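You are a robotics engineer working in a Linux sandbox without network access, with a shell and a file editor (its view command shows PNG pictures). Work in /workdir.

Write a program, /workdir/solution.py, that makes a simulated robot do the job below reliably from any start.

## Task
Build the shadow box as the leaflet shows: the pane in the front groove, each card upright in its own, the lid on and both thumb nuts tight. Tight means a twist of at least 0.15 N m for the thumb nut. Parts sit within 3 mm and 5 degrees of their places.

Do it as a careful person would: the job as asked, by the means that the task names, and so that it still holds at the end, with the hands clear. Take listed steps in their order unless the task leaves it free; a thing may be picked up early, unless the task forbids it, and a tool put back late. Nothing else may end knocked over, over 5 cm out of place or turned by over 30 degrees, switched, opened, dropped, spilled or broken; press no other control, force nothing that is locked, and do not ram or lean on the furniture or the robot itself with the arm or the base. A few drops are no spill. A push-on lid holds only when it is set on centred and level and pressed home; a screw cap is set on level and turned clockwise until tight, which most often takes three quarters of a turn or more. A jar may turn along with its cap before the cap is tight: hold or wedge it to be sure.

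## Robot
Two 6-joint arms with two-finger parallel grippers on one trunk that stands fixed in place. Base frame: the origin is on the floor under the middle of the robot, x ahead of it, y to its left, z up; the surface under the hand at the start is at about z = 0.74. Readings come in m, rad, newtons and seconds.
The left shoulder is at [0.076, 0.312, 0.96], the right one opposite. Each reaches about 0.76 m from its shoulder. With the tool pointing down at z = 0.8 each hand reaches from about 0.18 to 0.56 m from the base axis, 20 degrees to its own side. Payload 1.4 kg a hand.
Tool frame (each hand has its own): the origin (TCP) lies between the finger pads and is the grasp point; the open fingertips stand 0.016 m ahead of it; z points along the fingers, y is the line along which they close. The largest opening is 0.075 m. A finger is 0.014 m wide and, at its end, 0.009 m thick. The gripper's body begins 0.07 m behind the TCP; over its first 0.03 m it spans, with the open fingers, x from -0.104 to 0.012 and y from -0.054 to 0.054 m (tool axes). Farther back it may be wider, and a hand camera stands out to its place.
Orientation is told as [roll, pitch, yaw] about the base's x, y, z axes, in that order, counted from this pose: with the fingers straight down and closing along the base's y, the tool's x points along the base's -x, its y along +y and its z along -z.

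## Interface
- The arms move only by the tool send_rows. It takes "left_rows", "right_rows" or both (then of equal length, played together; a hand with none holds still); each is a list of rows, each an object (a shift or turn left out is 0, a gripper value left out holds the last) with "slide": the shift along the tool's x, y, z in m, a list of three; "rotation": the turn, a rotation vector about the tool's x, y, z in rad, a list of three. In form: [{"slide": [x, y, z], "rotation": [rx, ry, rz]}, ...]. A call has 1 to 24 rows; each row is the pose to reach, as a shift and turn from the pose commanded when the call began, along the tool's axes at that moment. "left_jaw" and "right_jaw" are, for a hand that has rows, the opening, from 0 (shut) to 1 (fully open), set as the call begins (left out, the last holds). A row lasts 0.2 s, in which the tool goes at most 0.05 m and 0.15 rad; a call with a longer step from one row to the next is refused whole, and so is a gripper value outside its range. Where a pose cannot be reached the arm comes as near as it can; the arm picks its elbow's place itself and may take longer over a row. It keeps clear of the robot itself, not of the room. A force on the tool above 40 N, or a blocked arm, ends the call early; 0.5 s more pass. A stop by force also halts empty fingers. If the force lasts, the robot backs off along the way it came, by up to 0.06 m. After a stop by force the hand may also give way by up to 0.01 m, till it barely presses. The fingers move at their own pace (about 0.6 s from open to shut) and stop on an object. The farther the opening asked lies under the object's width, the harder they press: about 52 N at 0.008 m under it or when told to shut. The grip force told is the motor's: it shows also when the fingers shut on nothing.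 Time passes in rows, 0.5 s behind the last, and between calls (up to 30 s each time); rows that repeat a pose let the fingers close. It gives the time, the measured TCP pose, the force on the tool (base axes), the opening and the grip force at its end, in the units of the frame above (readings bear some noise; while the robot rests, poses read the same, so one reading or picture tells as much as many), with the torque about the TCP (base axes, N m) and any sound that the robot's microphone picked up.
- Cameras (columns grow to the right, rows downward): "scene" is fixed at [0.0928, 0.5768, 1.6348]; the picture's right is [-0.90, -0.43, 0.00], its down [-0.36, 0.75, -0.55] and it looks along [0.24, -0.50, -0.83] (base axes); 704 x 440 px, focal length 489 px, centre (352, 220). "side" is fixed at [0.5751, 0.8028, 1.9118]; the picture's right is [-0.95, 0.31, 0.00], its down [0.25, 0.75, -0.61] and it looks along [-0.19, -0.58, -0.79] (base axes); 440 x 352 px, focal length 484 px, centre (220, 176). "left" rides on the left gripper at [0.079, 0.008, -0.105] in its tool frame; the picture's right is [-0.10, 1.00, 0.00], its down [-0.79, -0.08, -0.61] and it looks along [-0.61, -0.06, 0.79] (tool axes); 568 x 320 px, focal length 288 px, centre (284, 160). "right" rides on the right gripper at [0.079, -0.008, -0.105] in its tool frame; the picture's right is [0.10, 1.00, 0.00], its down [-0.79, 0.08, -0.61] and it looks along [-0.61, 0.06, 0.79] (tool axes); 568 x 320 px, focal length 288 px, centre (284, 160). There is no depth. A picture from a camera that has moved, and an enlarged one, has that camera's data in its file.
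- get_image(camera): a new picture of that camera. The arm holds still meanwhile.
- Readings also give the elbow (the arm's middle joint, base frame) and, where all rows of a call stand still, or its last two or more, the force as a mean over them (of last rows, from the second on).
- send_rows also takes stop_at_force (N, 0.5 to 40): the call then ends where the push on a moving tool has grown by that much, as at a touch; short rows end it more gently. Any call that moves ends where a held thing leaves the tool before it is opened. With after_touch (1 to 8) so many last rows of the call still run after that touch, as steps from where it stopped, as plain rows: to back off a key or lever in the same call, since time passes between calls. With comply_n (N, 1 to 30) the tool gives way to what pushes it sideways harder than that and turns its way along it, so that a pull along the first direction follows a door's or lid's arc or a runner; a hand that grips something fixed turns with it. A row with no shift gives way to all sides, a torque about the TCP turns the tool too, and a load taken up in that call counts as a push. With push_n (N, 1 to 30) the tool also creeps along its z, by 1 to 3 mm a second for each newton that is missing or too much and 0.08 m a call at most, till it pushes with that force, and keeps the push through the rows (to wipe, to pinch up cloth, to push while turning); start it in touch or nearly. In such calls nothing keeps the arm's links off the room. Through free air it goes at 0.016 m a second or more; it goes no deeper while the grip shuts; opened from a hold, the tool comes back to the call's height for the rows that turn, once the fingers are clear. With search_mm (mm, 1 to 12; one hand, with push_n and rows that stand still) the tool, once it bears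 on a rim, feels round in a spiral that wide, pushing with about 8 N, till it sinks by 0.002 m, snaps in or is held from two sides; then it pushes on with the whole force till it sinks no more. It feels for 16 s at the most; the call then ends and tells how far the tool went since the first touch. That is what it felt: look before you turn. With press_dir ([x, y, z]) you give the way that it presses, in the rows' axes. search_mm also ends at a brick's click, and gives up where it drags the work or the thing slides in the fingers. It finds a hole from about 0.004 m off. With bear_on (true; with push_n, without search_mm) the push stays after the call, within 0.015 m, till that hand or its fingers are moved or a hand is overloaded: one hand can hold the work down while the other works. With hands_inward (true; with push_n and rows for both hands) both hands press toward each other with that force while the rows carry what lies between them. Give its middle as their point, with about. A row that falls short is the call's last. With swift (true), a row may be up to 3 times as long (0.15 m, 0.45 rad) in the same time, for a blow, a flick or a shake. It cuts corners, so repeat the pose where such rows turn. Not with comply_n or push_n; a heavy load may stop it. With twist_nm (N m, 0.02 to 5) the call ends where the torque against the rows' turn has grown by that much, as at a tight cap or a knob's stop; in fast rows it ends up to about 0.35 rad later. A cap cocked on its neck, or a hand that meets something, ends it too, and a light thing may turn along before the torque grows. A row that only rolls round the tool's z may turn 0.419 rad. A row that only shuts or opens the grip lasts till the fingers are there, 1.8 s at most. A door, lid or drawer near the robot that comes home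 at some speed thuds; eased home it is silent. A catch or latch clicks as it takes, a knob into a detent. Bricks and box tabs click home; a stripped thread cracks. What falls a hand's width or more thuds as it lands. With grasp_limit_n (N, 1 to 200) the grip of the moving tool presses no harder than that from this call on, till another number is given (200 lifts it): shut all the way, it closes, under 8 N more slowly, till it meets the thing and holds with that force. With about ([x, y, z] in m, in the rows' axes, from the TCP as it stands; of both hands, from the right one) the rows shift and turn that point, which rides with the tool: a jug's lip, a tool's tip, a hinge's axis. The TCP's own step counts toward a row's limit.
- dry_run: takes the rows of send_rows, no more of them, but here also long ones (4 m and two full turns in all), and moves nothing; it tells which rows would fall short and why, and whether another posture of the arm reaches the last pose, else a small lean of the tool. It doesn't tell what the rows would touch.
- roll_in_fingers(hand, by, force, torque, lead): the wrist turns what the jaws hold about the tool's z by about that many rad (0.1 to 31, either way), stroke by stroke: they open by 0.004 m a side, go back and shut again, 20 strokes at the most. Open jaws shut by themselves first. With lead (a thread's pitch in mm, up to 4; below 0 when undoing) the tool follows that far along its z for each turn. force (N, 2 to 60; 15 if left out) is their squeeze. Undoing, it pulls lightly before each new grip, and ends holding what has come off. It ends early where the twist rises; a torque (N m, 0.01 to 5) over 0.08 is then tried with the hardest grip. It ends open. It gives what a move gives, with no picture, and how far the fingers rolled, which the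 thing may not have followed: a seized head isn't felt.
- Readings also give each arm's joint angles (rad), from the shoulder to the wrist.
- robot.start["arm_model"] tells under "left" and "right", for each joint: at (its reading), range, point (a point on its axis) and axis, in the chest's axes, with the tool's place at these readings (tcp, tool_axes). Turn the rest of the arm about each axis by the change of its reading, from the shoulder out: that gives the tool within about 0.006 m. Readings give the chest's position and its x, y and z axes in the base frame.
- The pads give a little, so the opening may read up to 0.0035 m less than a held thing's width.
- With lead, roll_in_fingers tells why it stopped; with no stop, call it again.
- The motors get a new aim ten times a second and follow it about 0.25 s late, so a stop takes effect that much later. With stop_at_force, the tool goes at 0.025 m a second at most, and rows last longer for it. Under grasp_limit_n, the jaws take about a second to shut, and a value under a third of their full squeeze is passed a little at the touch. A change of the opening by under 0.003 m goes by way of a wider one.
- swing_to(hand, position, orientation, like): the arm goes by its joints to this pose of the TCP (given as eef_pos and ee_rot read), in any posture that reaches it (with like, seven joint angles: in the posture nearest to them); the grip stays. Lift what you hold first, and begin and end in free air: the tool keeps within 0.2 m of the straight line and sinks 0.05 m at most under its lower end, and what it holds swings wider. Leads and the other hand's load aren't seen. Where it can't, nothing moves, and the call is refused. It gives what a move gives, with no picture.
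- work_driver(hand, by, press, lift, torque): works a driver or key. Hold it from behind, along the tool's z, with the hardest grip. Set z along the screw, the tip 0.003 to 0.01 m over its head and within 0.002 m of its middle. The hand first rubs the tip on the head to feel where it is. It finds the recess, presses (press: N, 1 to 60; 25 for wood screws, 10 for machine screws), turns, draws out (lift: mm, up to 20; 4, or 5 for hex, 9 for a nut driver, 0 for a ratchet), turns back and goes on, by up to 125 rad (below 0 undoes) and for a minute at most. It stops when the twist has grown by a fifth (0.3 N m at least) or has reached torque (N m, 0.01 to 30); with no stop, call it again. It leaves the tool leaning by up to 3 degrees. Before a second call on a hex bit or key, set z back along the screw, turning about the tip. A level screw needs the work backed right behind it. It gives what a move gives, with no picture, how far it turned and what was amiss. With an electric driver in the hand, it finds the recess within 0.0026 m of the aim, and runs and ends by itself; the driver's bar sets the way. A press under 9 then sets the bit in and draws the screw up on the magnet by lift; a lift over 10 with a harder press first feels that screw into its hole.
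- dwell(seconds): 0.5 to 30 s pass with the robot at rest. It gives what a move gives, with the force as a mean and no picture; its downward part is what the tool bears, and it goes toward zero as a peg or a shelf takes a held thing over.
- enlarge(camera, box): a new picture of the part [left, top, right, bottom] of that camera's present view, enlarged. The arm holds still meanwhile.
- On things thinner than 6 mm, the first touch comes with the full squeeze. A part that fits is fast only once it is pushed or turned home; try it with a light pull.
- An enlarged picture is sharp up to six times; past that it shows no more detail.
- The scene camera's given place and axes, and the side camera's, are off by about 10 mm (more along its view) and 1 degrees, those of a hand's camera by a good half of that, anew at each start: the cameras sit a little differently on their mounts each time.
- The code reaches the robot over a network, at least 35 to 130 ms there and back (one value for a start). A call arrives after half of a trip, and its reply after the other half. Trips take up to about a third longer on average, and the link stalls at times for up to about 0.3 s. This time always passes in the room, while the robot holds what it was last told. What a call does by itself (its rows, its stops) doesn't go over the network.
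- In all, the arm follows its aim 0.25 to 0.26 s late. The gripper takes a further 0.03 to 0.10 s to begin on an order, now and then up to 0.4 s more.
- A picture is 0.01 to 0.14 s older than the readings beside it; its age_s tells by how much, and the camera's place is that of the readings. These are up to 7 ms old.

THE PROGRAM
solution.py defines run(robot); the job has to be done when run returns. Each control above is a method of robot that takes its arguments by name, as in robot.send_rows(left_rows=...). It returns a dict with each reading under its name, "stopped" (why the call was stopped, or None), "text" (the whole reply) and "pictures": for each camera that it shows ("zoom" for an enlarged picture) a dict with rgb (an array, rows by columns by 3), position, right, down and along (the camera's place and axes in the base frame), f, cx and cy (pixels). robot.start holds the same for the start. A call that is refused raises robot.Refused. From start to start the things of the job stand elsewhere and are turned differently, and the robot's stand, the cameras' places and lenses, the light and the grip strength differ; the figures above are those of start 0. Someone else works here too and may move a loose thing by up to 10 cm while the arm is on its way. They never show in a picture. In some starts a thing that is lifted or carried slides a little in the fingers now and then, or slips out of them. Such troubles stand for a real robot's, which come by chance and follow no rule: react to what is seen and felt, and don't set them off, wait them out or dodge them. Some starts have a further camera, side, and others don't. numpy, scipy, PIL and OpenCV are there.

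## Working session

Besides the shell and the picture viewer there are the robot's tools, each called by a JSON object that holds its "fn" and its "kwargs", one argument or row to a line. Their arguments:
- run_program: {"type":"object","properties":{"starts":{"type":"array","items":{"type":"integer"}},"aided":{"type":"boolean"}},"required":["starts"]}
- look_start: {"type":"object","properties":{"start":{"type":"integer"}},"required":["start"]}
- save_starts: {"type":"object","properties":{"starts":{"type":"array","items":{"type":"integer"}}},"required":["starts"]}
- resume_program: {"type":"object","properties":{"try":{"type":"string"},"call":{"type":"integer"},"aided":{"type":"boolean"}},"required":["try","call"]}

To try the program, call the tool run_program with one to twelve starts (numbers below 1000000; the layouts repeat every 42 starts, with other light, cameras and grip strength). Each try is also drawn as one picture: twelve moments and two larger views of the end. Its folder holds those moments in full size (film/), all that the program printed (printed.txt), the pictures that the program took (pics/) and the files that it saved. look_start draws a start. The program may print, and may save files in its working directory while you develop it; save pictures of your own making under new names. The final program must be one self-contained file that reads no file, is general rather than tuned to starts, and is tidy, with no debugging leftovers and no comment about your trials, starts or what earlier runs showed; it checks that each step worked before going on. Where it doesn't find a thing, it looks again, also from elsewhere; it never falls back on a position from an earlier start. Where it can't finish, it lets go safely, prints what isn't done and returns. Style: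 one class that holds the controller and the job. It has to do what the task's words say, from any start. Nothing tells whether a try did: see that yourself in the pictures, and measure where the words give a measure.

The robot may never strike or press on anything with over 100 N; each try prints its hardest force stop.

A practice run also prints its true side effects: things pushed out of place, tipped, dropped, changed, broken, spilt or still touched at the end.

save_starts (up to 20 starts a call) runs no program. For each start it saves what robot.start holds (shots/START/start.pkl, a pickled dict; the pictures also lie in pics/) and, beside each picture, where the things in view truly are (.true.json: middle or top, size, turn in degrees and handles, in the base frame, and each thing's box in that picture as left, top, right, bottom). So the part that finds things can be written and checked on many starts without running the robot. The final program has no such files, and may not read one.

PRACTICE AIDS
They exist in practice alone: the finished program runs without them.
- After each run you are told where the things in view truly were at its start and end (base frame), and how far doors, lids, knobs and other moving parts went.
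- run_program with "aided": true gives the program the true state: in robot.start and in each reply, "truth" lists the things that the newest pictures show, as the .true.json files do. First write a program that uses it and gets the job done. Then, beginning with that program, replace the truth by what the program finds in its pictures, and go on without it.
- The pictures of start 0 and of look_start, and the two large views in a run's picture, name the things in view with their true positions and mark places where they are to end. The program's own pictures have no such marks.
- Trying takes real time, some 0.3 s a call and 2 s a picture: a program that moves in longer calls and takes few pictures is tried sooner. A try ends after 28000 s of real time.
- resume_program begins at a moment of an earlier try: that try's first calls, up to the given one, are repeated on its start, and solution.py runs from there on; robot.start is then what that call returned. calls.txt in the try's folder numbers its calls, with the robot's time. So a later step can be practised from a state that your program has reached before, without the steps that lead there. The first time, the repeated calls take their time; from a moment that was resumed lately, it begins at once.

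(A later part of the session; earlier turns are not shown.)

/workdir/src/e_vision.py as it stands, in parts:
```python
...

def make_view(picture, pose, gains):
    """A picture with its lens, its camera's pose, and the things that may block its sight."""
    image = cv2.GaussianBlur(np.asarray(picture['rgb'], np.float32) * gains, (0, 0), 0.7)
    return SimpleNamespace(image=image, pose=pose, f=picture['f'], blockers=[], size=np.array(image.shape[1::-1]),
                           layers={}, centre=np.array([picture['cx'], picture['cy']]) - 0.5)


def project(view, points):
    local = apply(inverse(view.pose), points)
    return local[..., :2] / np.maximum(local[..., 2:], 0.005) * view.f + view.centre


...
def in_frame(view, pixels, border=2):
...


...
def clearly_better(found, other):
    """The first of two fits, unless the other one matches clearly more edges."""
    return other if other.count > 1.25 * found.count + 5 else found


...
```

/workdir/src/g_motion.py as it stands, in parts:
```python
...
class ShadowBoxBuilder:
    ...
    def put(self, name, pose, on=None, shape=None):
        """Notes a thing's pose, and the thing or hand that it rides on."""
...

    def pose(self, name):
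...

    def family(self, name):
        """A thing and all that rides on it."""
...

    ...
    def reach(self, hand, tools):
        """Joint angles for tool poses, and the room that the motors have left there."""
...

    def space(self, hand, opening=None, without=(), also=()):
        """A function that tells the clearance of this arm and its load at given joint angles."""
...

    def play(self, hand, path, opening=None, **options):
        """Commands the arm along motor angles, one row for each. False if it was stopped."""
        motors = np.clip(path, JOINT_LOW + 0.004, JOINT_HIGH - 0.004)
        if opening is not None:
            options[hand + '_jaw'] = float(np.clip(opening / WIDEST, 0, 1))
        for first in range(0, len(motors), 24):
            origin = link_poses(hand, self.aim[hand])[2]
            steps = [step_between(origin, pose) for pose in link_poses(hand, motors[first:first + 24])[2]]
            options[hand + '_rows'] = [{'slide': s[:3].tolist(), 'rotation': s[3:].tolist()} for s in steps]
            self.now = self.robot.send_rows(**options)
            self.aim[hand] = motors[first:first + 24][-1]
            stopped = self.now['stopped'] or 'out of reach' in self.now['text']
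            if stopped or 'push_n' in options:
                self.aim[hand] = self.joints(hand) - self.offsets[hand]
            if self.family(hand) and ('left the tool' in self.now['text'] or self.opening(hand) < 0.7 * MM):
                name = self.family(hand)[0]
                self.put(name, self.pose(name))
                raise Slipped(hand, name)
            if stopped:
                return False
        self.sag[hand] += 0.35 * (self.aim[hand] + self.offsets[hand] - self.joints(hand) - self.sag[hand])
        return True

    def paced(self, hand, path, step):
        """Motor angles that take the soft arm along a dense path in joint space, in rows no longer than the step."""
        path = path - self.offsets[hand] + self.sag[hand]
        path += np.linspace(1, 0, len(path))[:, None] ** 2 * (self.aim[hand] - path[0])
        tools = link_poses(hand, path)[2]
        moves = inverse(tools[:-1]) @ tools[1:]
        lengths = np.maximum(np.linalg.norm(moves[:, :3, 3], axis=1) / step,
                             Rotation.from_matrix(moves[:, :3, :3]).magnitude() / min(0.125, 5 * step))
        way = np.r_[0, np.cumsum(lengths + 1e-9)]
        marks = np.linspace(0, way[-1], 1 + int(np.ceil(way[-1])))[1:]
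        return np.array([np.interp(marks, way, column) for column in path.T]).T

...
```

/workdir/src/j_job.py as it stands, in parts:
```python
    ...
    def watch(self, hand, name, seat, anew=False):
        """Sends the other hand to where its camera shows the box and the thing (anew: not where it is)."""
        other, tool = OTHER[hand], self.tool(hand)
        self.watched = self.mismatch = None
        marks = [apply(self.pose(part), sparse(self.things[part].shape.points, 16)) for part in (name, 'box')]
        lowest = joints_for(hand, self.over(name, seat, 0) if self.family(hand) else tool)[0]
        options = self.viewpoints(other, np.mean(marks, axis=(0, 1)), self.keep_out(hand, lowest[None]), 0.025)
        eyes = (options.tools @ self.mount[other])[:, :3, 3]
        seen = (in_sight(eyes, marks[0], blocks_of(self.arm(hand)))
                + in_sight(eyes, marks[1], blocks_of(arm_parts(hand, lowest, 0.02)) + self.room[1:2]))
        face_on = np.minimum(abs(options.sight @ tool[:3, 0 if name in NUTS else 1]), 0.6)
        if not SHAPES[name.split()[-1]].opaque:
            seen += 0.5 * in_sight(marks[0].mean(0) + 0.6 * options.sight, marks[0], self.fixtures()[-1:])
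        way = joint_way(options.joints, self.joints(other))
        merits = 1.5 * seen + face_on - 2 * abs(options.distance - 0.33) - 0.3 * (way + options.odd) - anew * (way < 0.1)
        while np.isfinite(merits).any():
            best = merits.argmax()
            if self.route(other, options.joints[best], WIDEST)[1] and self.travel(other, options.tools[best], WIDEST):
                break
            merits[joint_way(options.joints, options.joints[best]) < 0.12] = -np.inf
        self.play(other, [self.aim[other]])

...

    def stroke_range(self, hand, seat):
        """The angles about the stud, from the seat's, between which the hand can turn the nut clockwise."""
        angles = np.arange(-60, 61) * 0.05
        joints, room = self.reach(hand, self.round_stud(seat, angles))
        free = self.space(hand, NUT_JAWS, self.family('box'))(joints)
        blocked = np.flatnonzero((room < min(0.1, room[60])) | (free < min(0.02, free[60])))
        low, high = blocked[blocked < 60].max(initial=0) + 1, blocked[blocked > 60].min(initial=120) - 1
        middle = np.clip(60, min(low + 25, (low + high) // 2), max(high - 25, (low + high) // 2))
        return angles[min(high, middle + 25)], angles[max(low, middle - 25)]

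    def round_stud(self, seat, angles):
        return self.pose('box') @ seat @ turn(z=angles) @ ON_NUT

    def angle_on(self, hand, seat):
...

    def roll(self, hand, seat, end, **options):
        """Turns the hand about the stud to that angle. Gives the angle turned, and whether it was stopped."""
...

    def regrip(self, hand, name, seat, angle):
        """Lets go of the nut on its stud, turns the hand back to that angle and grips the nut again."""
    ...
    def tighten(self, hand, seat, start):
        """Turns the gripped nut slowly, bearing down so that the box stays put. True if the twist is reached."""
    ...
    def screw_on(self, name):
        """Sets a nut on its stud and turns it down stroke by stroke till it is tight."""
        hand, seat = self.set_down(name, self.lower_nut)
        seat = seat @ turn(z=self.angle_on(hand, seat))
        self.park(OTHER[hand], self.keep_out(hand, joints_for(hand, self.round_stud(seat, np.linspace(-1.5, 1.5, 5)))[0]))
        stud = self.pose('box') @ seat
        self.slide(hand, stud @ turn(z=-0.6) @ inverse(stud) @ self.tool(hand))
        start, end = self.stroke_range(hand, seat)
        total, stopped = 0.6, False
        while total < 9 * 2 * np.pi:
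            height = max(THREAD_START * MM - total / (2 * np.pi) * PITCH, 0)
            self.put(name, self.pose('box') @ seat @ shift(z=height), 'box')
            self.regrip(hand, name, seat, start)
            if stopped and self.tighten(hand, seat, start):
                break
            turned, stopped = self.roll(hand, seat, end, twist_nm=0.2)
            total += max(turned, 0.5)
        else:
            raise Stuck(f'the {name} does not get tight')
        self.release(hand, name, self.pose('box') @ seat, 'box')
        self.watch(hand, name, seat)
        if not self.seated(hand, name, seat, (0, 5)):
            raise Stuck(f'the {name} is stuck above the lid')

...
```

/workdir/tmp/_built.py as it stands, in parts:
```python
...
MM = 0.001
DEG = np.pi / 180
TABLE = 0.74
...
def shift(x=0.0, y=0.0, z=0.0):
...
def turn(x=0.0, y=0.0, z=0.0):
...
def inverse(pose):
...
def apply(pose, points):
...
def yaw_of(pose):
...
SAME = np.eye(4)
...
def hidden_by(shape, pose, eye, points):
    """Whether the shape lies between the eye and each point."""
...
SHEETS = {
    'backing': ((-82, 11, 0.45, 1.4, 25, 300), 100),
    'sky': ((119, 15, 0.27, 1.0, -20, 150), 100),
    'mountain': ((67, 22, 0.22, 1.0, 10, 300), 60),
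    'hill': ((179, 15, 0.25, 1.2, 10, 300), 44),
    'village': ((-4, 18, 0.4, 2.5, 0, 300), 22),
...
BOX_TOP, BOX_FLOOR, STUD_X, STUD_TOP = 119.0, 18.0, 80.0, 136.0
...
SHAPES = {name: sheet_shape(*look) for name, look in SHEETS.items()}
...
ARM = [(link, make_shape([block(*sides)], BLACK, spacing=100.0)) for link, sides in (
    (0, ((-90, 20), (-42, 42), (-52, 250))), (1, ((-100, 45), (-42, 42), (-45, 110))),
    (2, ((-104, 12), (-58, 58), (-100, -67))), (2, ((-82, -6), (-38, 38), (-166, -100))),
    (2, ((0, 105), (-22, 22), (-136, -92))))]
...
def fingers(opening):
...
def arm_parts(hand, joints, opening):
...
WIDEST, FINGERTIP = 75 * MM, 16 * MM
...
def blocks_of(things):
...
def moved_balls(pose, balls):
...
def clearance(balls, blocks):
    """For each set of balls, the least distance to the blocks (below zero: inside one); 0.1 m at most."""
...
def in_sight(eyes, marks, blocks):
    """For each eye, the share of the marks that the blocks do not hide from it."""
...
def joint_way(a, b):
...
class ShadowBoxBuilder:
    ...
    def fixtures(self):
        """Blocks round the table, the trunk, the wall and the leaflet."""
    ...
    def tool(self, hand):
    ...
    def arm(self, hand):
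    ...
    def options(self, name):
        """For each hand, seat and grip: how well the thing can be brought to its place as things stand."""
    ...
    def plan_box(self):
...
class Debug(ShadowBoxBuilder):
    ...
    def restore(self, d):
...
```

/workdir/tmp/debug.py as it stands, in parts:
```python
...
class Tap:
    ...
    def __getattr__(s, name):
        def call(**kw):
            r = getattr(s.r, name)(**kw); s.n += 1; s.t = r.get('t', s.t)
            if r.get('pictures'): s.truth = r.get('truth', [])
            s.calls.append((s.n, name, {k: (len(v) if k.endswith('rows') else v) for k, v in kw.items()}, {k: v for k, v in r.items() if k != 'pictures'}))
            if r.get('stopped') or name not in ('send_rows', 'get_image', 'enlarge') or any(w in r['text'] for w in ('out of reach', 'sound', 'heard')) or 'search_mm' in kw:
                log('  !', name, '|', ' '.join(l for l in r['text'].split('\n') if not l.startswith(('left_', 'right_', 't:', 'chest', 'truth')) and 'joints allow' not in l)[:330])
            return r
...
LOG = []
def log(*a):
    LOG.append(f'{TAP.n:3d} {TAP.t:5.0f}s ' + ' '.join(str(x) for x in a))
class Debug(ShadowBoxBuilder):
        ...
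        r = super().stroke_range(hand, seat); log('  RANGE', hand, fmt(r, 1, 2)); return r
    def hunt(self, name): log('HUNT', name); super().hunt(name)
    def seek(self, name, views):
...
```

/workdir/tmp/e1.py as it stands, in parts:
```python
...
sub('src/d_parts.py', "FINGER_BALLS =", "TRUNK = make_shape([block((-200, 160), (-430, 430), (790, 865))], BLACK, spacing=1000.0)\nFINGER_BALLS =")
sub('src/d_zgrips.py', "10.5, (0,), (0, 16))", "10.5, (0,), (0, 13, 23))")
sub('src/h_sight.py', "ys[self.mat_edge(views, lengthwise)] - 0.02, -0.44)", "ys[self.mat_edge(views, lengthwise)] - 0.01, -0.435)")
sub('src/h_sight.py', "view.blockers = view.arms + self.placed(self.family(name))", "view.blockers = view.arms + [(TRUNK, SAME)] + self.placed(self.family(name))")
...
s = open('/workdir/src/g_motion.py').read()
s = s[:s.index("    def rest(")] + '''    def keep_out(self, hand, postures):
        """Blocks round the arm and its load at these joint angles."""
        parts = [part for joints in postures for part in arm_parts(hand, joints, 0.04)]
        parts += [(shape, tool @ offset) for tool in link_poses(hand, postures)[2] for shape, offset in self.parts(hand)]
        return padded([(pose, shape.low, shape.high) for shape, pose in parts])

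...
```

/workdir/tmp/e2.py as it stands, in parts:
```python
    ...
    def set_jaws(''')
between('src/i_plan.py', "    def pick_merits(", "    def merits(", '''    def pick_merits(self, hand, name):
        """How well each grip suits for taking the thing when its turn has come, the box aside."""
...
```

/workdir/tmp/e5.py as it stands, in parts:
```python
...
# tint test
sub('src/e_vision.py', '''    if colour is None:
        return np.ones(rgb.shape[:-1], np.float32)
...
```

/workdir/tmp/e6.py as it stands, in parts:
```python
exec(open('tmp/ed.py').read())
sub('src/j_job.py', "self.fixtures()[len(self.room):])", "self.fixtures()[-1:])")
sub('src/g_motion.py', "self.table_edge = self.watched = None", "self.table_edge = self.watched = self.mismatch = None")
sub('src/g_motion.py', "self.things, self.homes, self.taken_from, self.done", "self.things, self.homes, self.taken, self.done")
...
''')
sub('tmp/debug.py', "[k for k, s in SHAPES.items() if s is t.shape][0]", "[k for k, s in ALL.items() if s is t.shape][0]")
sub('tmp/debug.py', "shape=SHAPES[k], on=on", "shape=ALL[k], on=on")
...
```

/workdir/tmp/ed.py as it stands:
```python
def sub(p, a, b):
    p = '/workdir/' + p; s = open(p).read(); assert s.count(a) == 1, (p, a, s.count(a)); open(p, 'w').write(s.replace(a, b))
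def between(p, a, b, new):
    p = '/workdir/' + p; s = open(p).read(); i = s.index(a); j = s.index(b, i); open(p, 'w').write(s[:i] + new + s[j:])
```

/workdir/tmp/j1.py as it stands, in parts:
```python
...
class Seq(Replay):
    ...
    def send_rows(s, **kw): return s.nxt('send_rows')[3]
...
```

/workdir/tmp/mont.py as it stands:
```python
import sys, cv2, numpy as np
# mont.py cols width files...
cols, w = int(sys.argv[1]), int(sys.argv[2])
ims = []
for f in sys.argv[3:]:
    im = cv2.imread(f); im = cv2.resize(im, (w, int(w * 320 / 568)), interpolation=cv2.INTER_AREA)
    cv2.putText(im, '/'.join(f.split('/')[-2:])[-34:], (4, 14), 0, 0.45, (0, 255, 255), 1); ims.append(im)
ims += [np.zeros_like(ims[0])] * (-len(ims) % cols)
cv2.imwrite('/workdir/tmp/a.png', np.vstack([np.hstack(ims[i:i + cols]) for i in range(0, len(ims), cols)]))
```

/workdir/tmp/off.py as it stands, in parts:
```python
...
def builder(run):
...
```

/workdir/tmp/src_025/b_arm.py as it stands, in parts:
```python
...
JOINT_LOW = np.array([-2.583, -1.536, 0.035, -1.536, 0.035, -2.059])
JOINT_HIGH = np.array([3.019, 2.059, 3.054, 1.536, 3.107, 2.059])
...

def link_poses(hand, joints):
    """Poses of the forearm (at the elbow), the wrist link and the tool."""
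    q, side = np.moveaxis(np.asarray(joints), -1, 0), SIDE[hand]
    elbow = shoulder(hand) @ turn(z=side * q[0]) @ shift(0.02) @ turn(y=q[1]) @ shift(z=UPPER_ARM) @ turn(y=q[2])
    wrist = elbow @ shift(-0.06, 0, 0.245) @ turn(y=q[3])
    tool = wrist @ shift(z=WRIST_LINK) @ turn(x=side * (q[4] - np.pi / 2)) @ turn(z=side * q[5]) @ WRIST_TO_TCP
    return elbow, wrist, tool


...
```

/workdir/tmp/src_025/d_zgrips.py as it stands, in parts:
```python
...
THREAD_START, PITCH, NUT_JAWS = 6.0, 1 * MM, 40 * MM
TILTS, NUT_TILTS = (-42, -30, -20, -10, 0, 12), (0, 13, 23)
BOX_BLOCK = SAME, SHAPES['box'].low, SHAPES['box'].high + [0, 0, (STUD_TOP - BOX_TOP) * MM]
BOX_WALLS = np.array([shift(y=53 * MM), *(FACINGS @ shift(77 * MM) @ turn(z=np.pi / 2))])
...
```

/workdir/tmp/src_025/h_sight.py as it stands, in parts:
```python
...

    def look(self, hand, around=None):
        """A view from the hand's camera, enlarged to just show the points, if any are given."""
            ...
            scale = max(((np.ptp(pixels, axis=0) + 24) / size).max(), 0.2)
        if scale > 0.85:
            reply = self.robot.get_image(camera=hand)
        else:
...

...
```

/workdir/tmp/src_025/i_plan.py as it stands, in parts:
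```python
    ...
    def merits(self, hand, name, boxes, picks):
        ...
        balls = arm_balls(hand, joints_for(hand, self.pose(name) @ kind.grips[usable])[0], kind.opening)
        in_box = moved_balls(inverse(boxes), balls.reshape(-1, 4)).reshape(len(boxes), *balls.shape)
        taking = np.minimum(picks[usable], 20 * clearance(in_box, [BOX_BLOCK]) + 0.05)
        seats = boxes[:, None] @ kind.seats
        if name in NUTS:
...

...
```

```bash
cd /workdir; cat > tmp/e7.py <<'EOF'
exec(open('tmp/ed.py').read())
between('src/i_plan.py', "        in_box = moved_balls(inverse(boxes)", "        seats = boxes[:, None]", '''        balls = balls[:, (balls[..., 2] - balls[..., 3] < TABLE + STUD_TOP * MM + 0.02).any(0)]
        apart = np.array([clearance(balls, [(box, *BOX_BOUNDS)]) for box in boxes])
        taking = np.minimum(picks[usable], 20 * apart + 0.05)
''')
sub('src/d_zgrips.py', "BOX_BLOCK = SAME, SHAPES['box'].low,", "BOX_BOUNDS = SHAPES['box'].low,")
sub('src/g_motion.py', '''        path += np.linspace(1, 0, len(path))[:, None] ** 2 * (self.aim[hand] - path[0])
''', '''        path = within_range(path + np.linspace(1, 0, len(path))[:, None] ** 2 * (self.aim[hand] - path[0]))
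''')
sub('src/g_motion.py', "motors = np.clip(path, JOINT_LOW + 0.004, JOINT_HIGH - 0.004)", "motors = within_range(path)")
sub('src/g_motion.py', '''            self.now = self.robot.send_rows(**options)
''', '''            try:
                self.now = self.robot.send_rows(**options)
            except self.robot.Refused:
                return False
''')
sub('src/b_arm.py', "def link_poses(", "def within_range(motors):\n    return np.clip(motors, JOINT_LOW + 0.004, JOINT_HIGH - 0.004)\n\n\ndef link_poses(")
between('src/j_job.py', "    def stroke_range(self", "    def round_stud", '''    def plan_stroke(self, hand, seat):
        """The seat, turned to the middle of the angles through which the hand can turn the nut, and half their range."""
        angles = self.angle_on(hand, seat) + np.arange(-60, 61) * 0.05
        joints, room = self.reach(hand, self.round_stud(seat, angles))
        merits = np.minimum(room / 0.1, self.space(hand, NUT_JAWS, self.family('box'))(joints) / 0.02)
        best = 50 + merits[50:71].argmax()
        blocked = np.flatnonzero(merits < min(1, merits[best] - 0.2))
        low, high = blocked[blocked < best].max(initial=0) + 1, blocked[blocked > best].min(initial=120) - 1
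        return seat @ turn(z=angles[(low + high) // 2]), min(high - low, 50) * 0.025

''')
between('src/j_job.py', "        start, end = self.stroke_range(hand, seat)", "            total += max(turned", '''        total, stopped = 0.6, False
        while total < 9 * 2 * np.pi:
            height = max(THREAD_START * MM - total / (2 * np.pi) * PITCH, 0)
            self.put(name, self.pose('box') @ seat @ shift(z=height), 'box')
            seat, half = self.plan_stroke(hand, seat)
            self.regrip(hand, name, seat, half)
            if stopped and self.tighten(hand, seat, half):
                break
            turned, stopped = self.roll(hand, seat, -half, twist_nm=0.2)
''')
between('tmp/debug.py', "    def stroke_range(", "    def hunt(", "")
sub('tmp/debug.py', "            r = getattr(s.r, name)(**kw); s.n += 1;", "            try: r = getattr(s.r, name)(**kw)\n            except s.Refused as e: log('REFUSED', e); raise\n            s.n += 1;")
sub('tmp/debug.py', "def log(*a):\n    LOG.append(f'{TAP.n:3d} {TAP.t:5.0f}s ' + ' '.join(str(x) for x in a))", "def log(*a):\n    LOG.append(f'{TAP.n:3d} {TAP.t:5.0f}s ' + ' '.join(str(x) for x in a))")
EOF
python tmp/e7.py; grep -n "BOX_BLOCK" src/* tmp/*.py | head; python tmp/mem.py | head -5
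```

```text
tmp/_built.py:382:BOX_BLOCK = SAME, SHAPES['box'].low, SHAPES['box'].high + [0, 0, (STUD_TOP - BOX_TOP) * MM]
tmp/_built.py:1193:        taking = np.minimum(picks[usable], 20 * clearance(in_box, [BOX_BLOCK]) + 0.05)
tmp/e7.py:6:sub('src/d_zgrips.py', "BOX_BLOCK = SAME, SHAPES['box'].low,", "BOX_BOUNDS = SHAPES['box'].low,")
import 99
loaded 128
views 32 MB 0.4s 152Traceback (most recent call last):
  File "/workdir/tmp/mem.py", line 10, in <module>
    peak('plan_box', b.plan_box)
    ~~~~^^^^^^^^^^^^^^^^^^^^^^^^
  File "/workdir/tmp/mem.py", line 8, in peak
    tracemalloc.start(); t = time.process_time(); r = f(); print(tag, tracemalloc.get_traced_memory()[1] >> 20, 'MB', f'{time.process_time() - t:.1f}s', rss()); tracemalloc.stop(); return r
                                                      ~^^
  File "/workdir/tmp/_built.py", line 1280, in plan_box
    if not self.done and self.box_merits(self.pose('box')[None])[0] < EASY:
                         ~~~~~~~~~~~~~~~^^^^^^^^^^^^^^^^^^^^^^^^
  File "/workdir/tmp/_built.py", line 1240, in box_merits
    best = np.max([self.merits(hand, name, boxes, picks[hand] + short).max(2) for hand in SIDE], axis=0)
                   ~~~~~~~~~~~^^^^^^^^^^^^^^^^^^^^^^^^^^^^^^^^^^^^^^^^
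  File "/workdir/tmp/_built.py", line 1200, in merits
    apart = np.array([clearance(balls, [(box, *BOX_BOUNDS)]) for box in boxes])
                      ~~~~~~~~~^^^^^^^^^^^^^^^^^^^^^^^^^^^^^
  File "/workdir/tmp/_built.py", line 650, in clearance
    least = np.minimum(least, (outside + np.minimum(np.maximum(np.maximum(x, y), z), 0) - balls[..., 3]).min(-1))
                              ~~~~~~~~~~~~~~~~~~~~~~~~~~~~~~~~~~~~~~~~~~~~~~~~~~~~~~~~~~~~~~~~~~~~~~~~~~~~~~^^^^
    return umr_minimum(a, axis, None, out, keepdims, initial, where)
ValueError: zero-size array to reduction operation minimum which has no identity
```

```bash
cd /workdir; python - <<'EOF'
exec(open('tmp/ed.py').read())
between('src/f_space.py', "        least = np.minimum(least, (outside", "    return least", '''        inside = np.minimum(np.maximum(np.maximum(x, y), z), 0)
        least = np.minimum(least, (outside + inside - balls[..., 3]).min(-1, initial=0.1))
''')
EOF
cat > tmp/o6.py <<'EOF'
exec(open('/workdir/tmp/off.py').read())
import resource, cProfile
b = builder('/workdir/runs/026_start169'); b.draw = lambda *a: None
st = b.replay.states; k = min(st); b.restore(st[k])
t = time.process_time(); r = b.plan_box(); print(time.process_time() - t, r[0], r[2][:3, 3], yaw_of(r[2]) / DEG, resource.getrusage(resource.RUSAGE_SELF).ru_maxrss // 1024)
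EOF
python tmp/o6.py; grep SHOVE runs/026_start169/log.txt
```

```text
11.43140026 right [ 0.3  -0.02  0.74] -59.99999999999998 256
 45    57s SHOVE box [138.8 22.0 0.0][0.0 0.0 139.8]
```

```bash
cd /workdir; cat > tmp/st.py <<'EOF'
import re, glob, sys, numpy as np
from collections import defaultdict
for run in sys.argv[1:]:
    E, S, B, F = (defaultdict(list) for _ in range(4))
    for f in sorted(glob.glob(f'runs/{run}_start*/log.txt')):
        name = None; last = []
        for l in open(f):
            m = re.search(r'==  before (\w+)', l)
            if m: name = {'first': 'nut', 'second': 'nut'}.get(m[1], m[1])
            m = re.search(r'find (\S+) \[.*share (\S+) n (\d+)', l)
            if m: last.append((m[1], float(m[2]), int(m[3])))
            if 'travel' in l or 'slide' in l: last = []
            if 'ALIGN' in l:
                v = [np.array(x.split(), float) for x in re.findall(r'\[([^\]]*)\]', l)]
                F[name].append('False' in l)
                if len(v) == 4 and 'True' in l: E[name].append(v[2] - v[3])
                h = [x[1] for x in last if x[0] != 'box']
                if h: S[name].append(h[0])
                if last: B[name].append(last[0][1])
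                last = []
    for n in E:
        e = np.array(E[n]); print(run, f'{n:9s} n {len(e):3d} fail {sum(F[n]):2d} rms', np.sqrt((e ** 2).mean(0)).round(1), 'max', abs(e).max(0).round(1), 'held share', np.percentile(S[n], [0, 10, 50]).round(2), 'far box', np.percentile(B[n], [0, 10, 50]).round(2))
EOF
python tmp/st.py 025 026
```

```text
025 backing   n  49 fail  0 rms [0.8 0.5 0.7] max [2.2 1.1 2. ] held share [0.56 0.64 0.72] far box [0.49 0.62 0.72]
025 sky       n  48 fail  0 rms [0.7 0.7 0.5] max [1.5 2.6 1.3] held share [0.4  0.46 0.58] far box [0.56 0.61 0.72]
025 mountain  n  50 fail  0 rms [0.5 0.6 0.5] max [1.1 1.5 1.7] held share [0.4  0.43 0.52] far box [0.43 0.51 0.58]
025 hill      n  51 fail  0 rms [0.6 0.6 0.5] max [2.3 1.7 1.2] held share [0.42 0.47 0.51] far box [0.54 0.57 0.64]
025 village   n  49 fail  0 rms [0.7 0.8 0.6] max [1.7 1.6 1.6] held share [0.35 0.38 0.45] far box [0.29 0.45 0.6 ]
025 fir       n  48 fail  0 rms [0.6 1.  0.5] max [1.1 1.8 1.3] held share [0.37 0.42 0.45] far box [0.38 0.46 0.59]
025 snow      n  51 fail  0 rms [0.6 0.8 0.4] max [1.6 2.3 1. ] held share [0.3  0.39 0.45] far box [0.34 0.42 0.59]
025 pane      n  82 fail  1 rms [17.4  4.1  1.6] max [39.2 21.4  6.7] held share [0.39 0.51 0.64] far box [0.27 0.3  0.63]
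025 lid       n  28 fail  0 rms [0.7 0.8 0.9] max [1.8 1.6 2. ] held share [0.39 0.45 0.6 ] far box [0.26 0.28 0.4 ]
025 nut       n  59 fail 15 rms [0.8 0.8 0.6] max [1.8 1.8 1.4] held share [0.16 0.22 0.5 ] far box [0.39 0.54 0.65]
026 backing   n  44 fail  0 rms [0.6 0.6 0.5] max [1.4 1.4 1.1] held share [0.56 0.58 0.68] far box [0.47 0.62 0.7 ]
026 sky       n  48 fail  0 rms [0.6 0.8 0.5] max [1.6 2.3 1.1] held share [0.45 0.48 0.6 ] far box [0.47 0.6  0.74]
026 mountain  n  45 fail  0 rms [0.5 0.5 0.5] max [1.1 1.1 1.1] held share [0.4  0.43 0.5 ] far box [0.45 0.49 0.58]
026 hill      n  44 fail  0 rms [0.7 0.7 0.6] max [2.3 2.6 1.3] held share [0.45 0.47 0.53] far box [0.52 0.57 0.64]
026 village   n  45 fail  0 rms [0.5 0.8 0.6] max [1.  2.  1.5] held share [0.38 0.41 0.46] far box [0.37 0.46 0.57]
026 fir       n  47 fail  0 rms [0.7 0.9 0.5] max [1.7 2.6 1.7] held share [0.38 0.41 0.45] far box [0.38 0.48 0.59]
026 snow      n  50 fail  1 rms [2.  0.6 0.4] max [9.5 1.8 1.1] held share [0.33 0.4  0.46] far box [0.48 0.5  0.6 ]
026 pane      n  41 fail  0 rms [0.8 0.9 1. ] max [1.4 1.4 4. ] held share [0.3  0.45 0.51] far box [0.34 0.38 0.6 ]
026 lid       n  51 fail  0 rms [1.6 0.5 1.7] max [5.3 1.2 4.7] held share [0.36 0.41 0.51] far box [0.35 0.38 0.5 ]
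026 nut       n  72 fail  0 rms [0.9 1.6 1.6] max [3.7 7.  6.9] held share [0.35 0.43 0.58] far box [0.27 0.52 0.63]
```

```bash
cd /workdir; awk '/before snow/,/before pane/' runs/026_start173/log.txt | grep -v "find box\|slide" | cut -c1-170; cat > tmp/out.py <<'EOF'
import re, glob, sys, numpy as np
for run in sys.argv[2:]:
    for f in sorted(glob.glob(f'runs/{run}_start*/log.txt')):
        for l in open(f):
            m = re.search(r'==  before (\w+)', l)
            if m: name = m[1]
            if 'ALIGN' in l:
                v = [np.array(x.split(), float) for x in re.findall(r'\[([^\]]*)\]', l)]
                if 'False' in l or len(v) == 4 and abs(v[2] - v[3]).max() > float(sys.argv[1]): print(f[5:-8], name, l.strip()[:150])
EOF
python tmp/out.py 3 026 | grep -v 177
```

```text
307   475s ==  before snow real 1053s cpu 177s
307   475s GRASP snow right [-14 -0 98] tilt -42
308   480s     travel r [0.538 0.076 0.902] left [-0.2 -0.2 1.8] room 0.32 free 36 w 33.6
309   480s   find village holder [309] share 0.65 n 87 [-9.7 -0.3 -2.1][0.5 -0.8 0.7] 0.1s
313   486s   grasped True w 1.7
315   491s     travel r [0.364 -0.094 0.992] left [1.8 0.6 -1.0] room 1.05 free 32 w 1.7
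316   493s     travel l [0.243 0.009 0.981] left [-2.3 0.2 -0.2] room 0.94 free 45 w 74.6
319   494s   find right [319, 318] share 0.40 n 204 [-2.1 -0.1 -2.8][-0.5 -0.2 -0.3] 0.2s
319   494s   ALIGN True [5.5 -2.7 134.5][-0.1 -0.1 1.2] mid believed [5.4 -2.6 134.5] true [14.9 -0.8 135.0] tilt 1
326   501s   find right [326, 325] share 0.35 n 189 [0.7 -0.0 -0.8][0.0 0.6 -0.2] 0.2s
326   501s   find right [326, 325] share 0.42 n 229 [6.0 -0.2 -5.6][0.1 0.6 -0.1] 1.3s
326   501s   ALIGN True [1.3 1.8 104.5][-0.4 0.1 0.0] mid believed [1.4 2.1 104.5] true [10.8 2.3 104.0] tilt 1
329   505s   find right [329, 328] share 0.42 n 234 [6.0 -0.3 -5.7][0.1 0.4 -0.0] 0.2s
329   505s   ALIGN True [9.4 0.3 104.9][-0.3 -0.3 -0.4] mid believed [9.1 0.6 104.9] true [10.1 1.7 104.0] tilt 1
334   509s   find right [334, 333] share 0.43 n 229 [0.1 -0.1 -0.5][-0.0 0.2 -0.1] 0.4s
334   509s   ALIGN True [0.8 -0.9 104.5][-0.2 -0.2 -0.0] mid believed [0.7 -0.7 104.5] true [1.4 -0.6 104.0] tilt 1
337   512s   find right [337, 336] share 0.41 n 222 [0.1 -0.0 -0.4][-0.0 0.2 -0.1] 0.4s
337   512s   ALIGN True [-0.4 -0.9 90.3][0.0 -0.1 -0.3] mid believed [-0.5 -0.9 90.3] true [-0.0 -0.5 90.0] tilt 1
340   516s   find right [340, 339] share 0.42 n 226 [0.0 0.1 0.3][0.1 0.0 -0.3] 0.4s
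340   516s   ALIGN True [0.7 -0.3 55.0][0.4 0.4 -0.1] mid believed [1.0 -0.6 55.0] true [2.2 0.1 55.0] tilt 1
345   524s   find snow [345, 344] share 0.43 n 143 [0.2 -0.1 0.1][0.1 -0.1 -0.2] 0.2s
345   524s   find snow [345, 344] share 0.43 n 143 [0.2 0.0 0.1][0.2 -0.1 -0.2] 0.1s
345   524s   find snow [345, 344] share 0.16 n 59 [0.3 -0.3 9.4][-0.7 0.1 0.1] 0.2s
345   524s   find snow [345, 344] share 0.11 n 47 [0.6 -0.3 18.3][-1.3 -0.2 0.4] 0.2s
345   524s   INSPECT snow [0.4 -0.1 0.2] true [0.1 0.9 0.0] yaw -131.0 tilt 0 box [0.382, -0.112] -131.0
345   524s ==  before pane real 1143s cpu 194s
026_start126 lid 317   542s   ALIGN True [-7.8 1.5 45.7][1.2 -2.1 0.6] mid believed [-8.3 1.2 45.7] true [-3.0 1.0 41.0] tilt 1
026_start126 lid 324   550s   ALIGN True [-0.5 2.0 22.2][0.2 -0.3 0.2] mid believed [-0.6 1.9 22.2] true [2.0 1.0 18.0] tilt 1
026_start126 lid 331   558s   ALIGN True [0.2 1.7 22.6][0.2 -0.1 0.1] mid believed [0.2 1.7 22.6] true [3.0 1.0 18.0] tilt 2
026_start126 lid 338   566s   ALIGN True [1.3 1.2 21.8][-0.1 -0.6 0.1] mid believed [1.2 1.2 21.8] true [4.0 0.0 18.0] tilt 1
026_start126 lid 345   573s   ALIGN True [1.4 0.8 22.0][0.2 -0.6 0.1] mid believed [1.3 0.7 22.0] true [4.0 0.0 18.0] tilt 1
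026_start173 snow 319   494s   ALIGN True [5.5 -2.7 134.5][-0.1 -0.1 1.2] mid believed [5.4 -2.6 134.5] true [14.9 -0.8 135.0] tilt 1
026_start173 snow 326   501s   ALIGN True [1.3 1.8 104.5][-0.4 0.1 0.0] mid believed [1.4 2.1 104.5] true [10.8 2.3 104.0] tilt 1
026_start175 lid 346   568s   ALIGN True [-2.7 -2.4 46.4][-0.7 0.5 -0.1] mid believed [-2.6 -2.3 46.4] true [0.5 -2.2 46.0] tilt 1
026_start184 snow 245   394s   ALIGN False [0.1 -0.4 88.2][-0.1 -0.3 -0.2] mid believed [-0.2 -0.3 88.2] true [0.0 0.9 88.0] tilt 1
```

```bash
cd /workdir; awk '/before lid/,/before first/' runs/026_start126/log.txt | grep -v "slide" | cut -c1-150 | head -32; grep -B5 -A3 "ALIGN False" runs/026_start184/log.txt | cut -c1-150; python tmp/mont.py 2 850 runs/026_start173/f309_villageholder.jpg runs/026_start173/f318_right.jpg  runs/026_start126/f323_left.jpg runs/026_start126/f324_left.jpg
```

```text
305   518s ==  before lid real 1102s cpu 188s
305   518s GRASP lid left [0 3 26] tilt -10
306   523s     travel l [0.285 0.179 0.824] left [1.6 2.4 0.3] room 0.74 free 38 w 43.4
307   523s   find lid [307] share 0.74 n 206 [-0.9 -4.8 -1.4][-0.5 -0.3 -0.1] 0.1s
310   528s   grasped True w 15.0
312   533s     travel r [0.380 -0.224 1.237] left [-2.0 -2.6 -5.2] room 0.54 free 91 w 75.0
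313   536s     travel l [0.427 0.020 0.933] left [-0.6 1.4 2.9] room 0.16 free 27 w 15.0
314   541s     travel r [0.366 -0.145 0.973] left [1.3 0.3 -2.0] room 0.61 free 59 w 75.0
317   542s   find box [316] share 0.37 n 259 [1.2 -4.2 -5.4][-0.8 1.1 -1.9] 0.6s
317   542s   find box [316] share 0.37 n 253 [1.2 -1.9 -4.3][-0.1 0.7 -1.4] 1.4s
317   542s   find box [317] share 0.73 n 94 [1.3 -4.7 -3.7][-1.1 1.7 -0.7] 0.4s
317   542s   find left [317, 316] share 0.60 n 412 [0.3 -0.1 1.8][-0.5 -0.0 -0.1] 0.2s
317   542s   ALIGN True [-7.8 1.5 45.7][1.2 -2.1 0.6] mid believed [-8.3 1.2 45.7] true [-3.0 1.0 41.0] tilt 1
324   550s   find box [323] share 0.41 n 138 [1.9 2.5 0.0][1.2 -2.0 -0.3] 0.5s
324   550s   find box [323] share 0.41 n 138 [1.9 2.4 -0.0][1.2 -2.0 -0.3] 1.4s
324   550s   find box [324] share 0.81 n 59 [1.1 -0.9 -0.8][-0.1 -0.5 0.6] 0.4s
324   550s   find left [324, 323] share 0.58 n 417 [-0.3 -0.1 1.1][-0.7 -0.6 -0.1] 0.2s
324   550s   ALIGN True [-0.5 2.0 22.2][0.2 -0.3 0.2] mid believed [-0.6 1.9 22.2] true [2.0 1.0 18.0] tilt 1
331   558s   find box [330] share 0.38 n 145 [2.6 -0.9 -0.2][0.2 -2.0 -1.8] 0.6s
331   558s   find box [330] share 0.38 n 146 [2.6 -0.8 -0.2][0.2 -1.9 -1.8] 1.5s
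331   558s   find box [331] share 0.78 n 55 [0.7 -0.9 -0.5][-0.1 -0.4 0.5] 0.4s
331   558s   find left [331, 330] share 0.65 n 440 [-0.1 -0.2 0.4][-0.5 -0.4 0.0] 0.3s
331   558s   ALIGN True [0.2 1.7 22.6][0.2 -0.1 0.1] mid believed [0.2 1.7 22.6] true [3.0 1.0 18.0] tilt 2
338   566s   find box [337] share 0.35 n 132 [2.4 -0.5 -0.1][0.2 -1.7 -1.8] 0.6s
338   566s   find box [337] share 0.35 n 132 [2.3 -0.5 -0.1][0.2 -1.7 -1.8] 1.4s
338   566s   find box [338] share 0.77 n 54 [0.5 -0.4 -0.0][-0.1 -0.3 0.5] 0.4s
338   566s   find left [338, 337] share 0.63 n 437 [0.0 -0.2 0.1][-0.6 -0.3 0.1] 0.2s
338   566s   ALIGN True [1.3 1.2 21.8][-0.1 -0.6 0.1] mid believed [1.2 1.2 21.8] true [4.0 0.0 18.0] tilt 1
345   573s   find box [344] share 0.36 n 139 [2.4 -0.7 0.6][-0.0 -1.9 -1.8] 0.5s
345   573s   find box [344] share 0.36 n 139 [2.3 -0.7 0.5][-0.0 -1.9 -1.8] 1.4s
345   573s   find box [345] share 0.75 n 51 [0.7 -0.5 0.3][-0.2 -0.4 0.5] 0.4s
345   573s   find left [345, 344] share 0.63 n 454 [0.0 -0.1 0.0][-0.4 -0.3 0.1] 0.2s
243   394s     slide l [-0.4 0.8 -16.6] left [-0.2 0.0 0.1][0.2 -0.1 -0.2] F [2.6 -3.2 1.5] w 1.4
245   394s   find box [244] share 0.68 n 626 [2.2 -0.8 -1.7][-1.2 -0.2 -0.2] 0.7s
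245   394s   find box [245] share 0.57 n 423 [-0.3 -0.2 -0.2][-0.1 0.3 0.1] 0.5s
245   394s   find left [245, 244] share 0.33 n 131 [0.9 0.0 0.5][0.2 -0.4 0.1] 0.2s
245   394s   find left [245, 244] share 0.33 n 131 [0.9 0.0 0.5][0.2 -0.4 0.1] 1.3s
245   394s   ALIGN False [0.1 -0.4 88.2][-0.1 -0.3 -0.2] mid believed [-0.2 -0.3 88.2] true [0.0 0.9 88.0] tilt 1
246   398s     slide l [0.0 0.0 34.2] left [1.1 0.4 1.2][-0.3 0.4 0.0] F [-3.1 3.6 -2.2] w 1.4
247   398s   find box [247] share 0.59 n 568 [2.4 -0.6 -1.4][-1.0 -0.4 -0.4] 0.5s
248   400s     travel l [0.326 -0.046 0.996] left [0.3 0.8 -1.2] room 0.20 free 31 w 1.4
```

View /workdir/tmp/a.png

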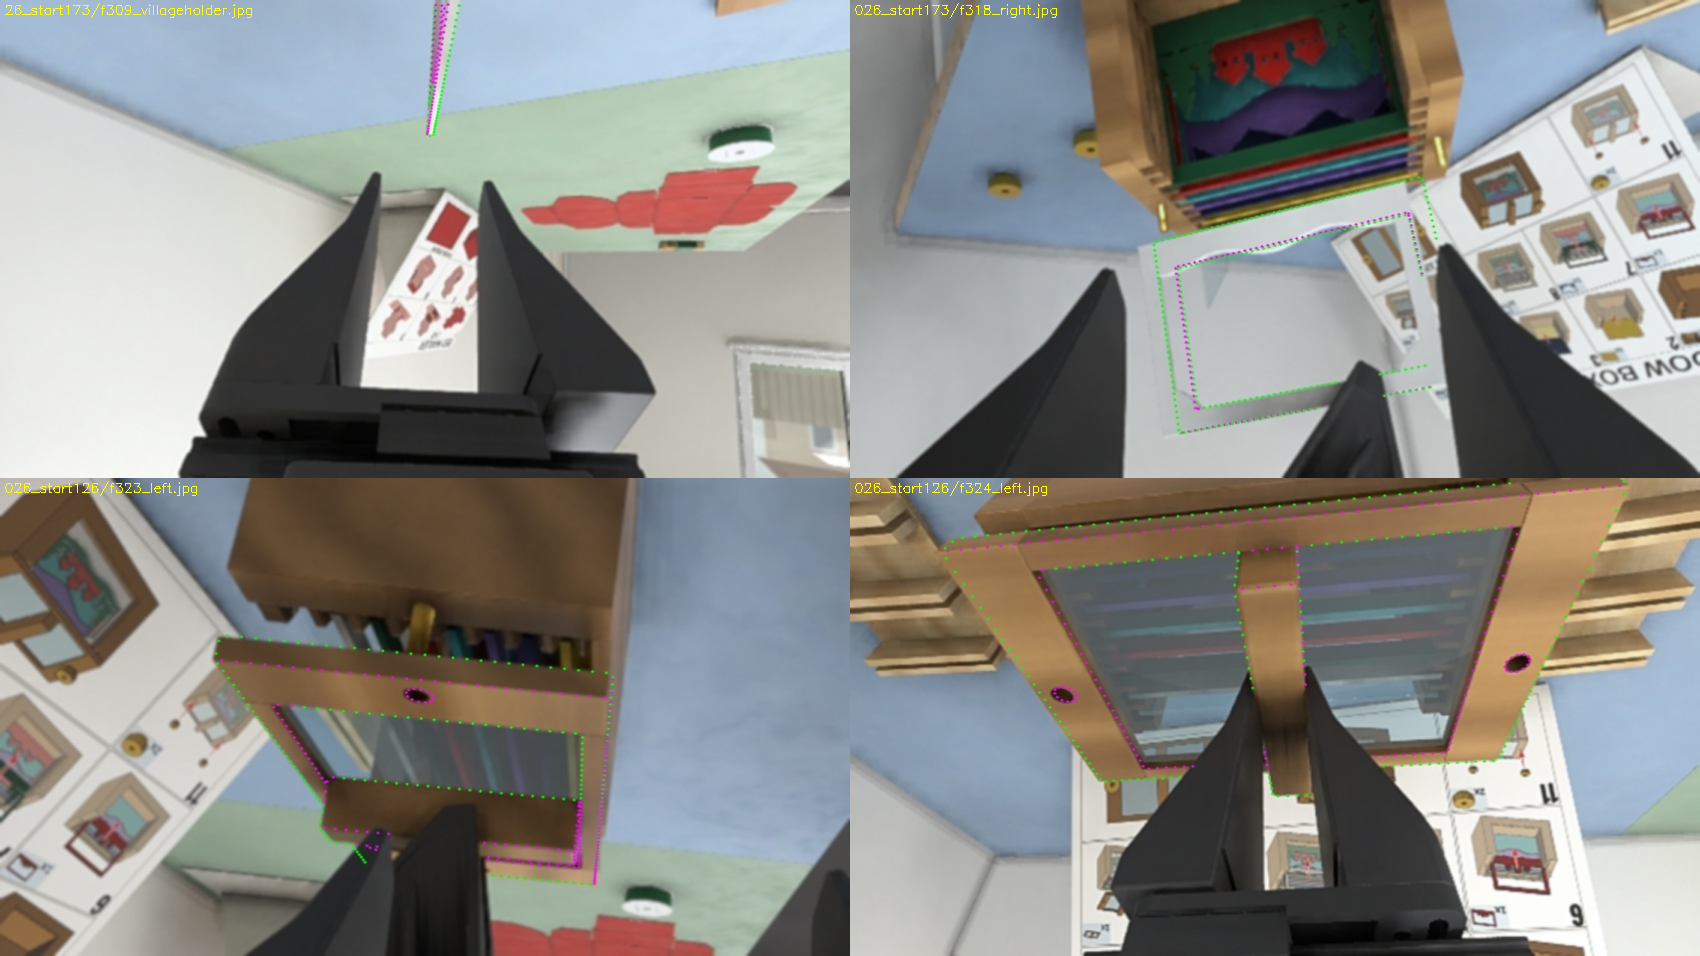

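```bash
cd /workdir; python tmp/mont.py 2 850 runs/026_start126/f316_box.jpg runs/026_start126/f317_box.jpg  runs/026_start126/f323_box.jpg runs/026_start126/f324_box.jpg
```

```text
(no output)
```

View /workdir/tmp/a.png

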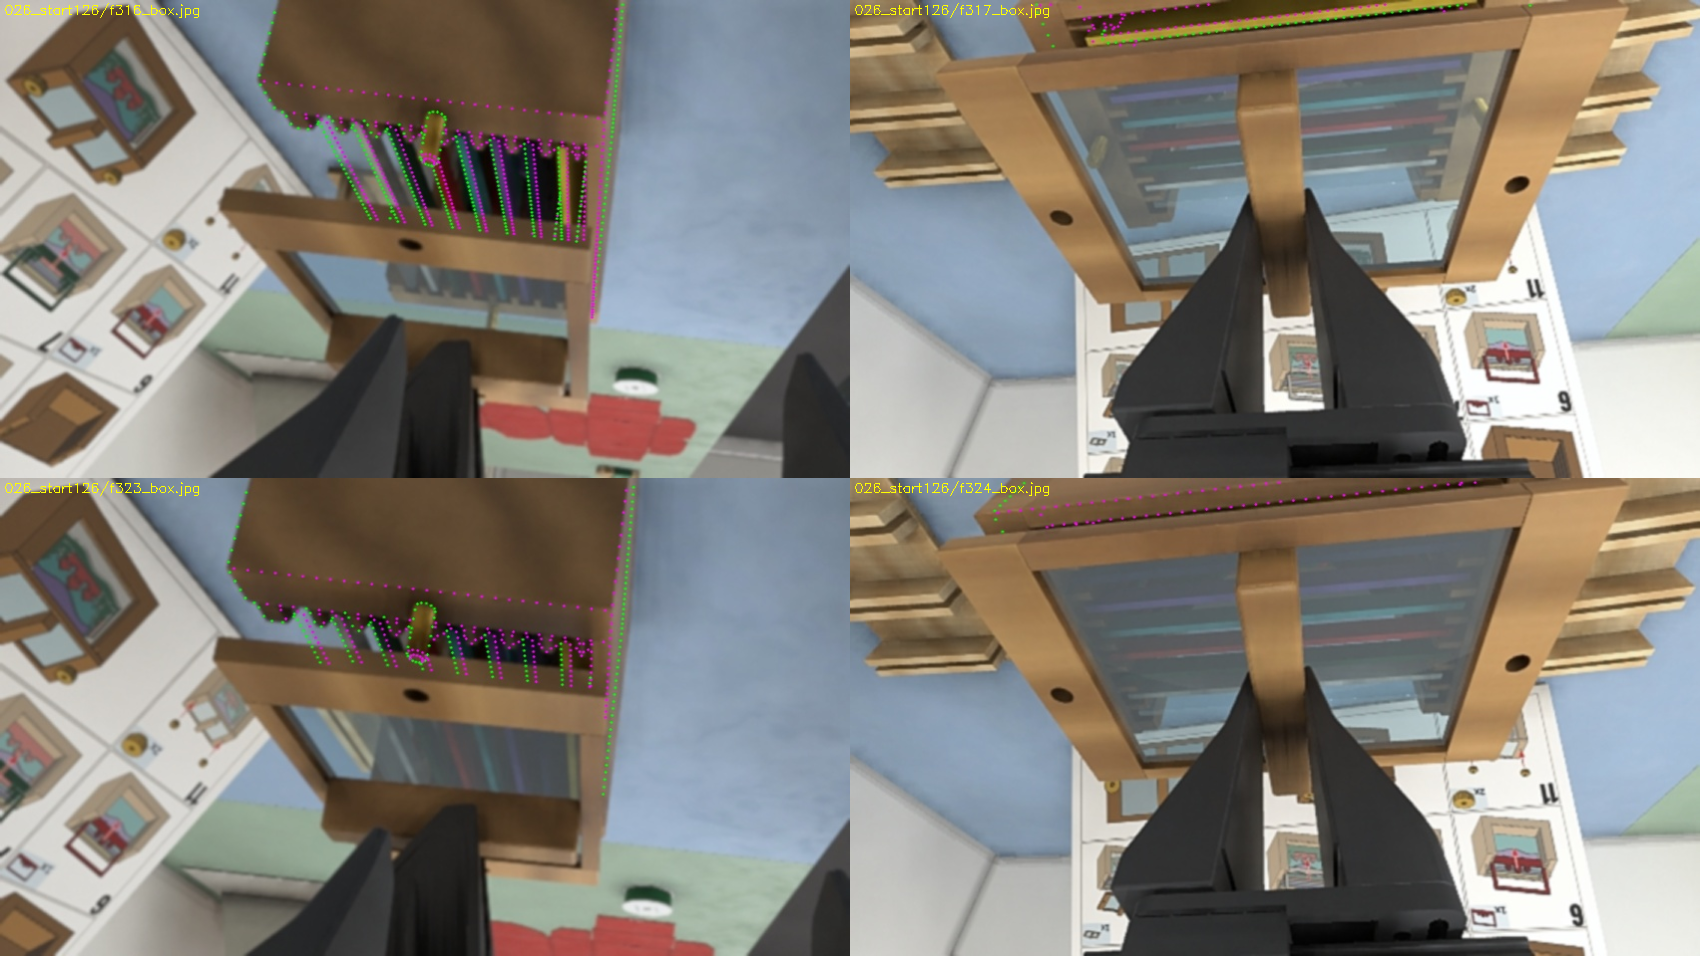

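```bash
cd /workdir; cat > tmp/e8.py <<'EOF'
exec(open('tmp/ed.py').read())
sub('src/e_vision.py', "other.count > 1.25 * found.count + 5", "other.count > 1.12 * found.count + 10")
between('src/h_sight.py', "    def look(self", "        if scale > 0.85", '''    def lens(self, hand):
        """The hand's camera in the tool's frame."""
        return make_lens(self.robot.start['pictures'][hand], self.mount[hand])

    def framed(self, hand, tools, marks):
        """For each pose of the open hand, the share of the marks that its camera shows past the fingers."""
        lens, points = self.lens(hand), apply(inverse(tools), marks).reshape(-1, 3)
        shown = in_frame(lens, project(lens, points))
        for shape, pose in [(ARM[2][1], SAME), *fingers(WIDEST)]:
            shown &= ~hidden_by(shape, pose, lens.pose[:3, 3], points)
        return shown.reshape(len(tools), -1).mean(1)

    def look(self, hand, around=None):
        """A view from the hand's camera, enlarged to just show the points, if any are given."""
        lens, scale = self.lens(hand), 1.0
        pose, size = self.tool(hand) @ lens.pose, lens.size
        if around is not None:
            pixels = np.clip(project(lens, apply(inverse(self.tool(hand)), around)), 0, size)
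            scale = max(((np.ptp(pixels, axis=0) + 24) / size).max(), 0.2)
''')
between('src/e_vision.py', "def make_view(", "def project(", '''def make_lens(picture, pose):
    return SimpleNamespace(pose=pose, f=picture['f'], centre=np.array([picture['cx'], picture['cy']]) - 0.5,
                           size=np.array(picture['rgb'].shape[1::-1]))


def make_view(picture, pose, gains):
    """A picture with its lens, its camera's pose, and the things that may block its sight."""
    image = cv2.GaussianBlur(np.asarray(picture['rgb'], np.float32) * gains, (0, 0), 0.7)
    return SimpleNamespace(**vars(make_lens(picture, pose)), image=image, blockers=[], layers={})


''')
between('src/j_job.py', "        seen = (in_sight(eyes, marks[0]", "        while np.isfinite", '''        seen = (in_sight(eyes, marks[0], blocks_of(self.arm(hand))) * self.framed(other, options.tools, marks[0])
                + in_sight(eyes, marks[1], blocks_of(arm_parts(hand, lowest, 0.02)) + self.room[1:2])
                * self.framed(other, options.tools, marks[1]))
        plain = in_sight(marks[0].mean(0) + 0.6 * options.sight, marks[0], self.fixtures()[-1:])
        facing = np.minimum(abs(options.sight @ tool[:3, :2]), (0, 0.6) if name in SHEETS else (0.55, 0.35)).sum(1)
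        way = joint_way(options.joints, self.joints(other))
        merits = (1.5 * seen + facing + 0.75 * plain * (name in ('snow', 'pane')) - 2 * abs(options.distance - 0.33)
                  - 0.3 * (way + options.odd) - anew * (way < 0.1))
''')
EOF
python tmp/e8.py; ./mk.sh; cd runs/026_start169; python ../../tmp/mont.py 3 600 $(for n in sky mountain hill village fir snow; do k=$(awk "/before $n/{f=1} f&&/find (left|right)/{print; exit}" log.txt | sed 's/.*find \(left\|right\) \[[0-9]*, \([0-9]*\)\].*/\2 \1/'); set -- $k; printf "f%03d_%s.jpg " $1 $2; done); ls tmp 2>/dev/null
```

```text
(no output)
```

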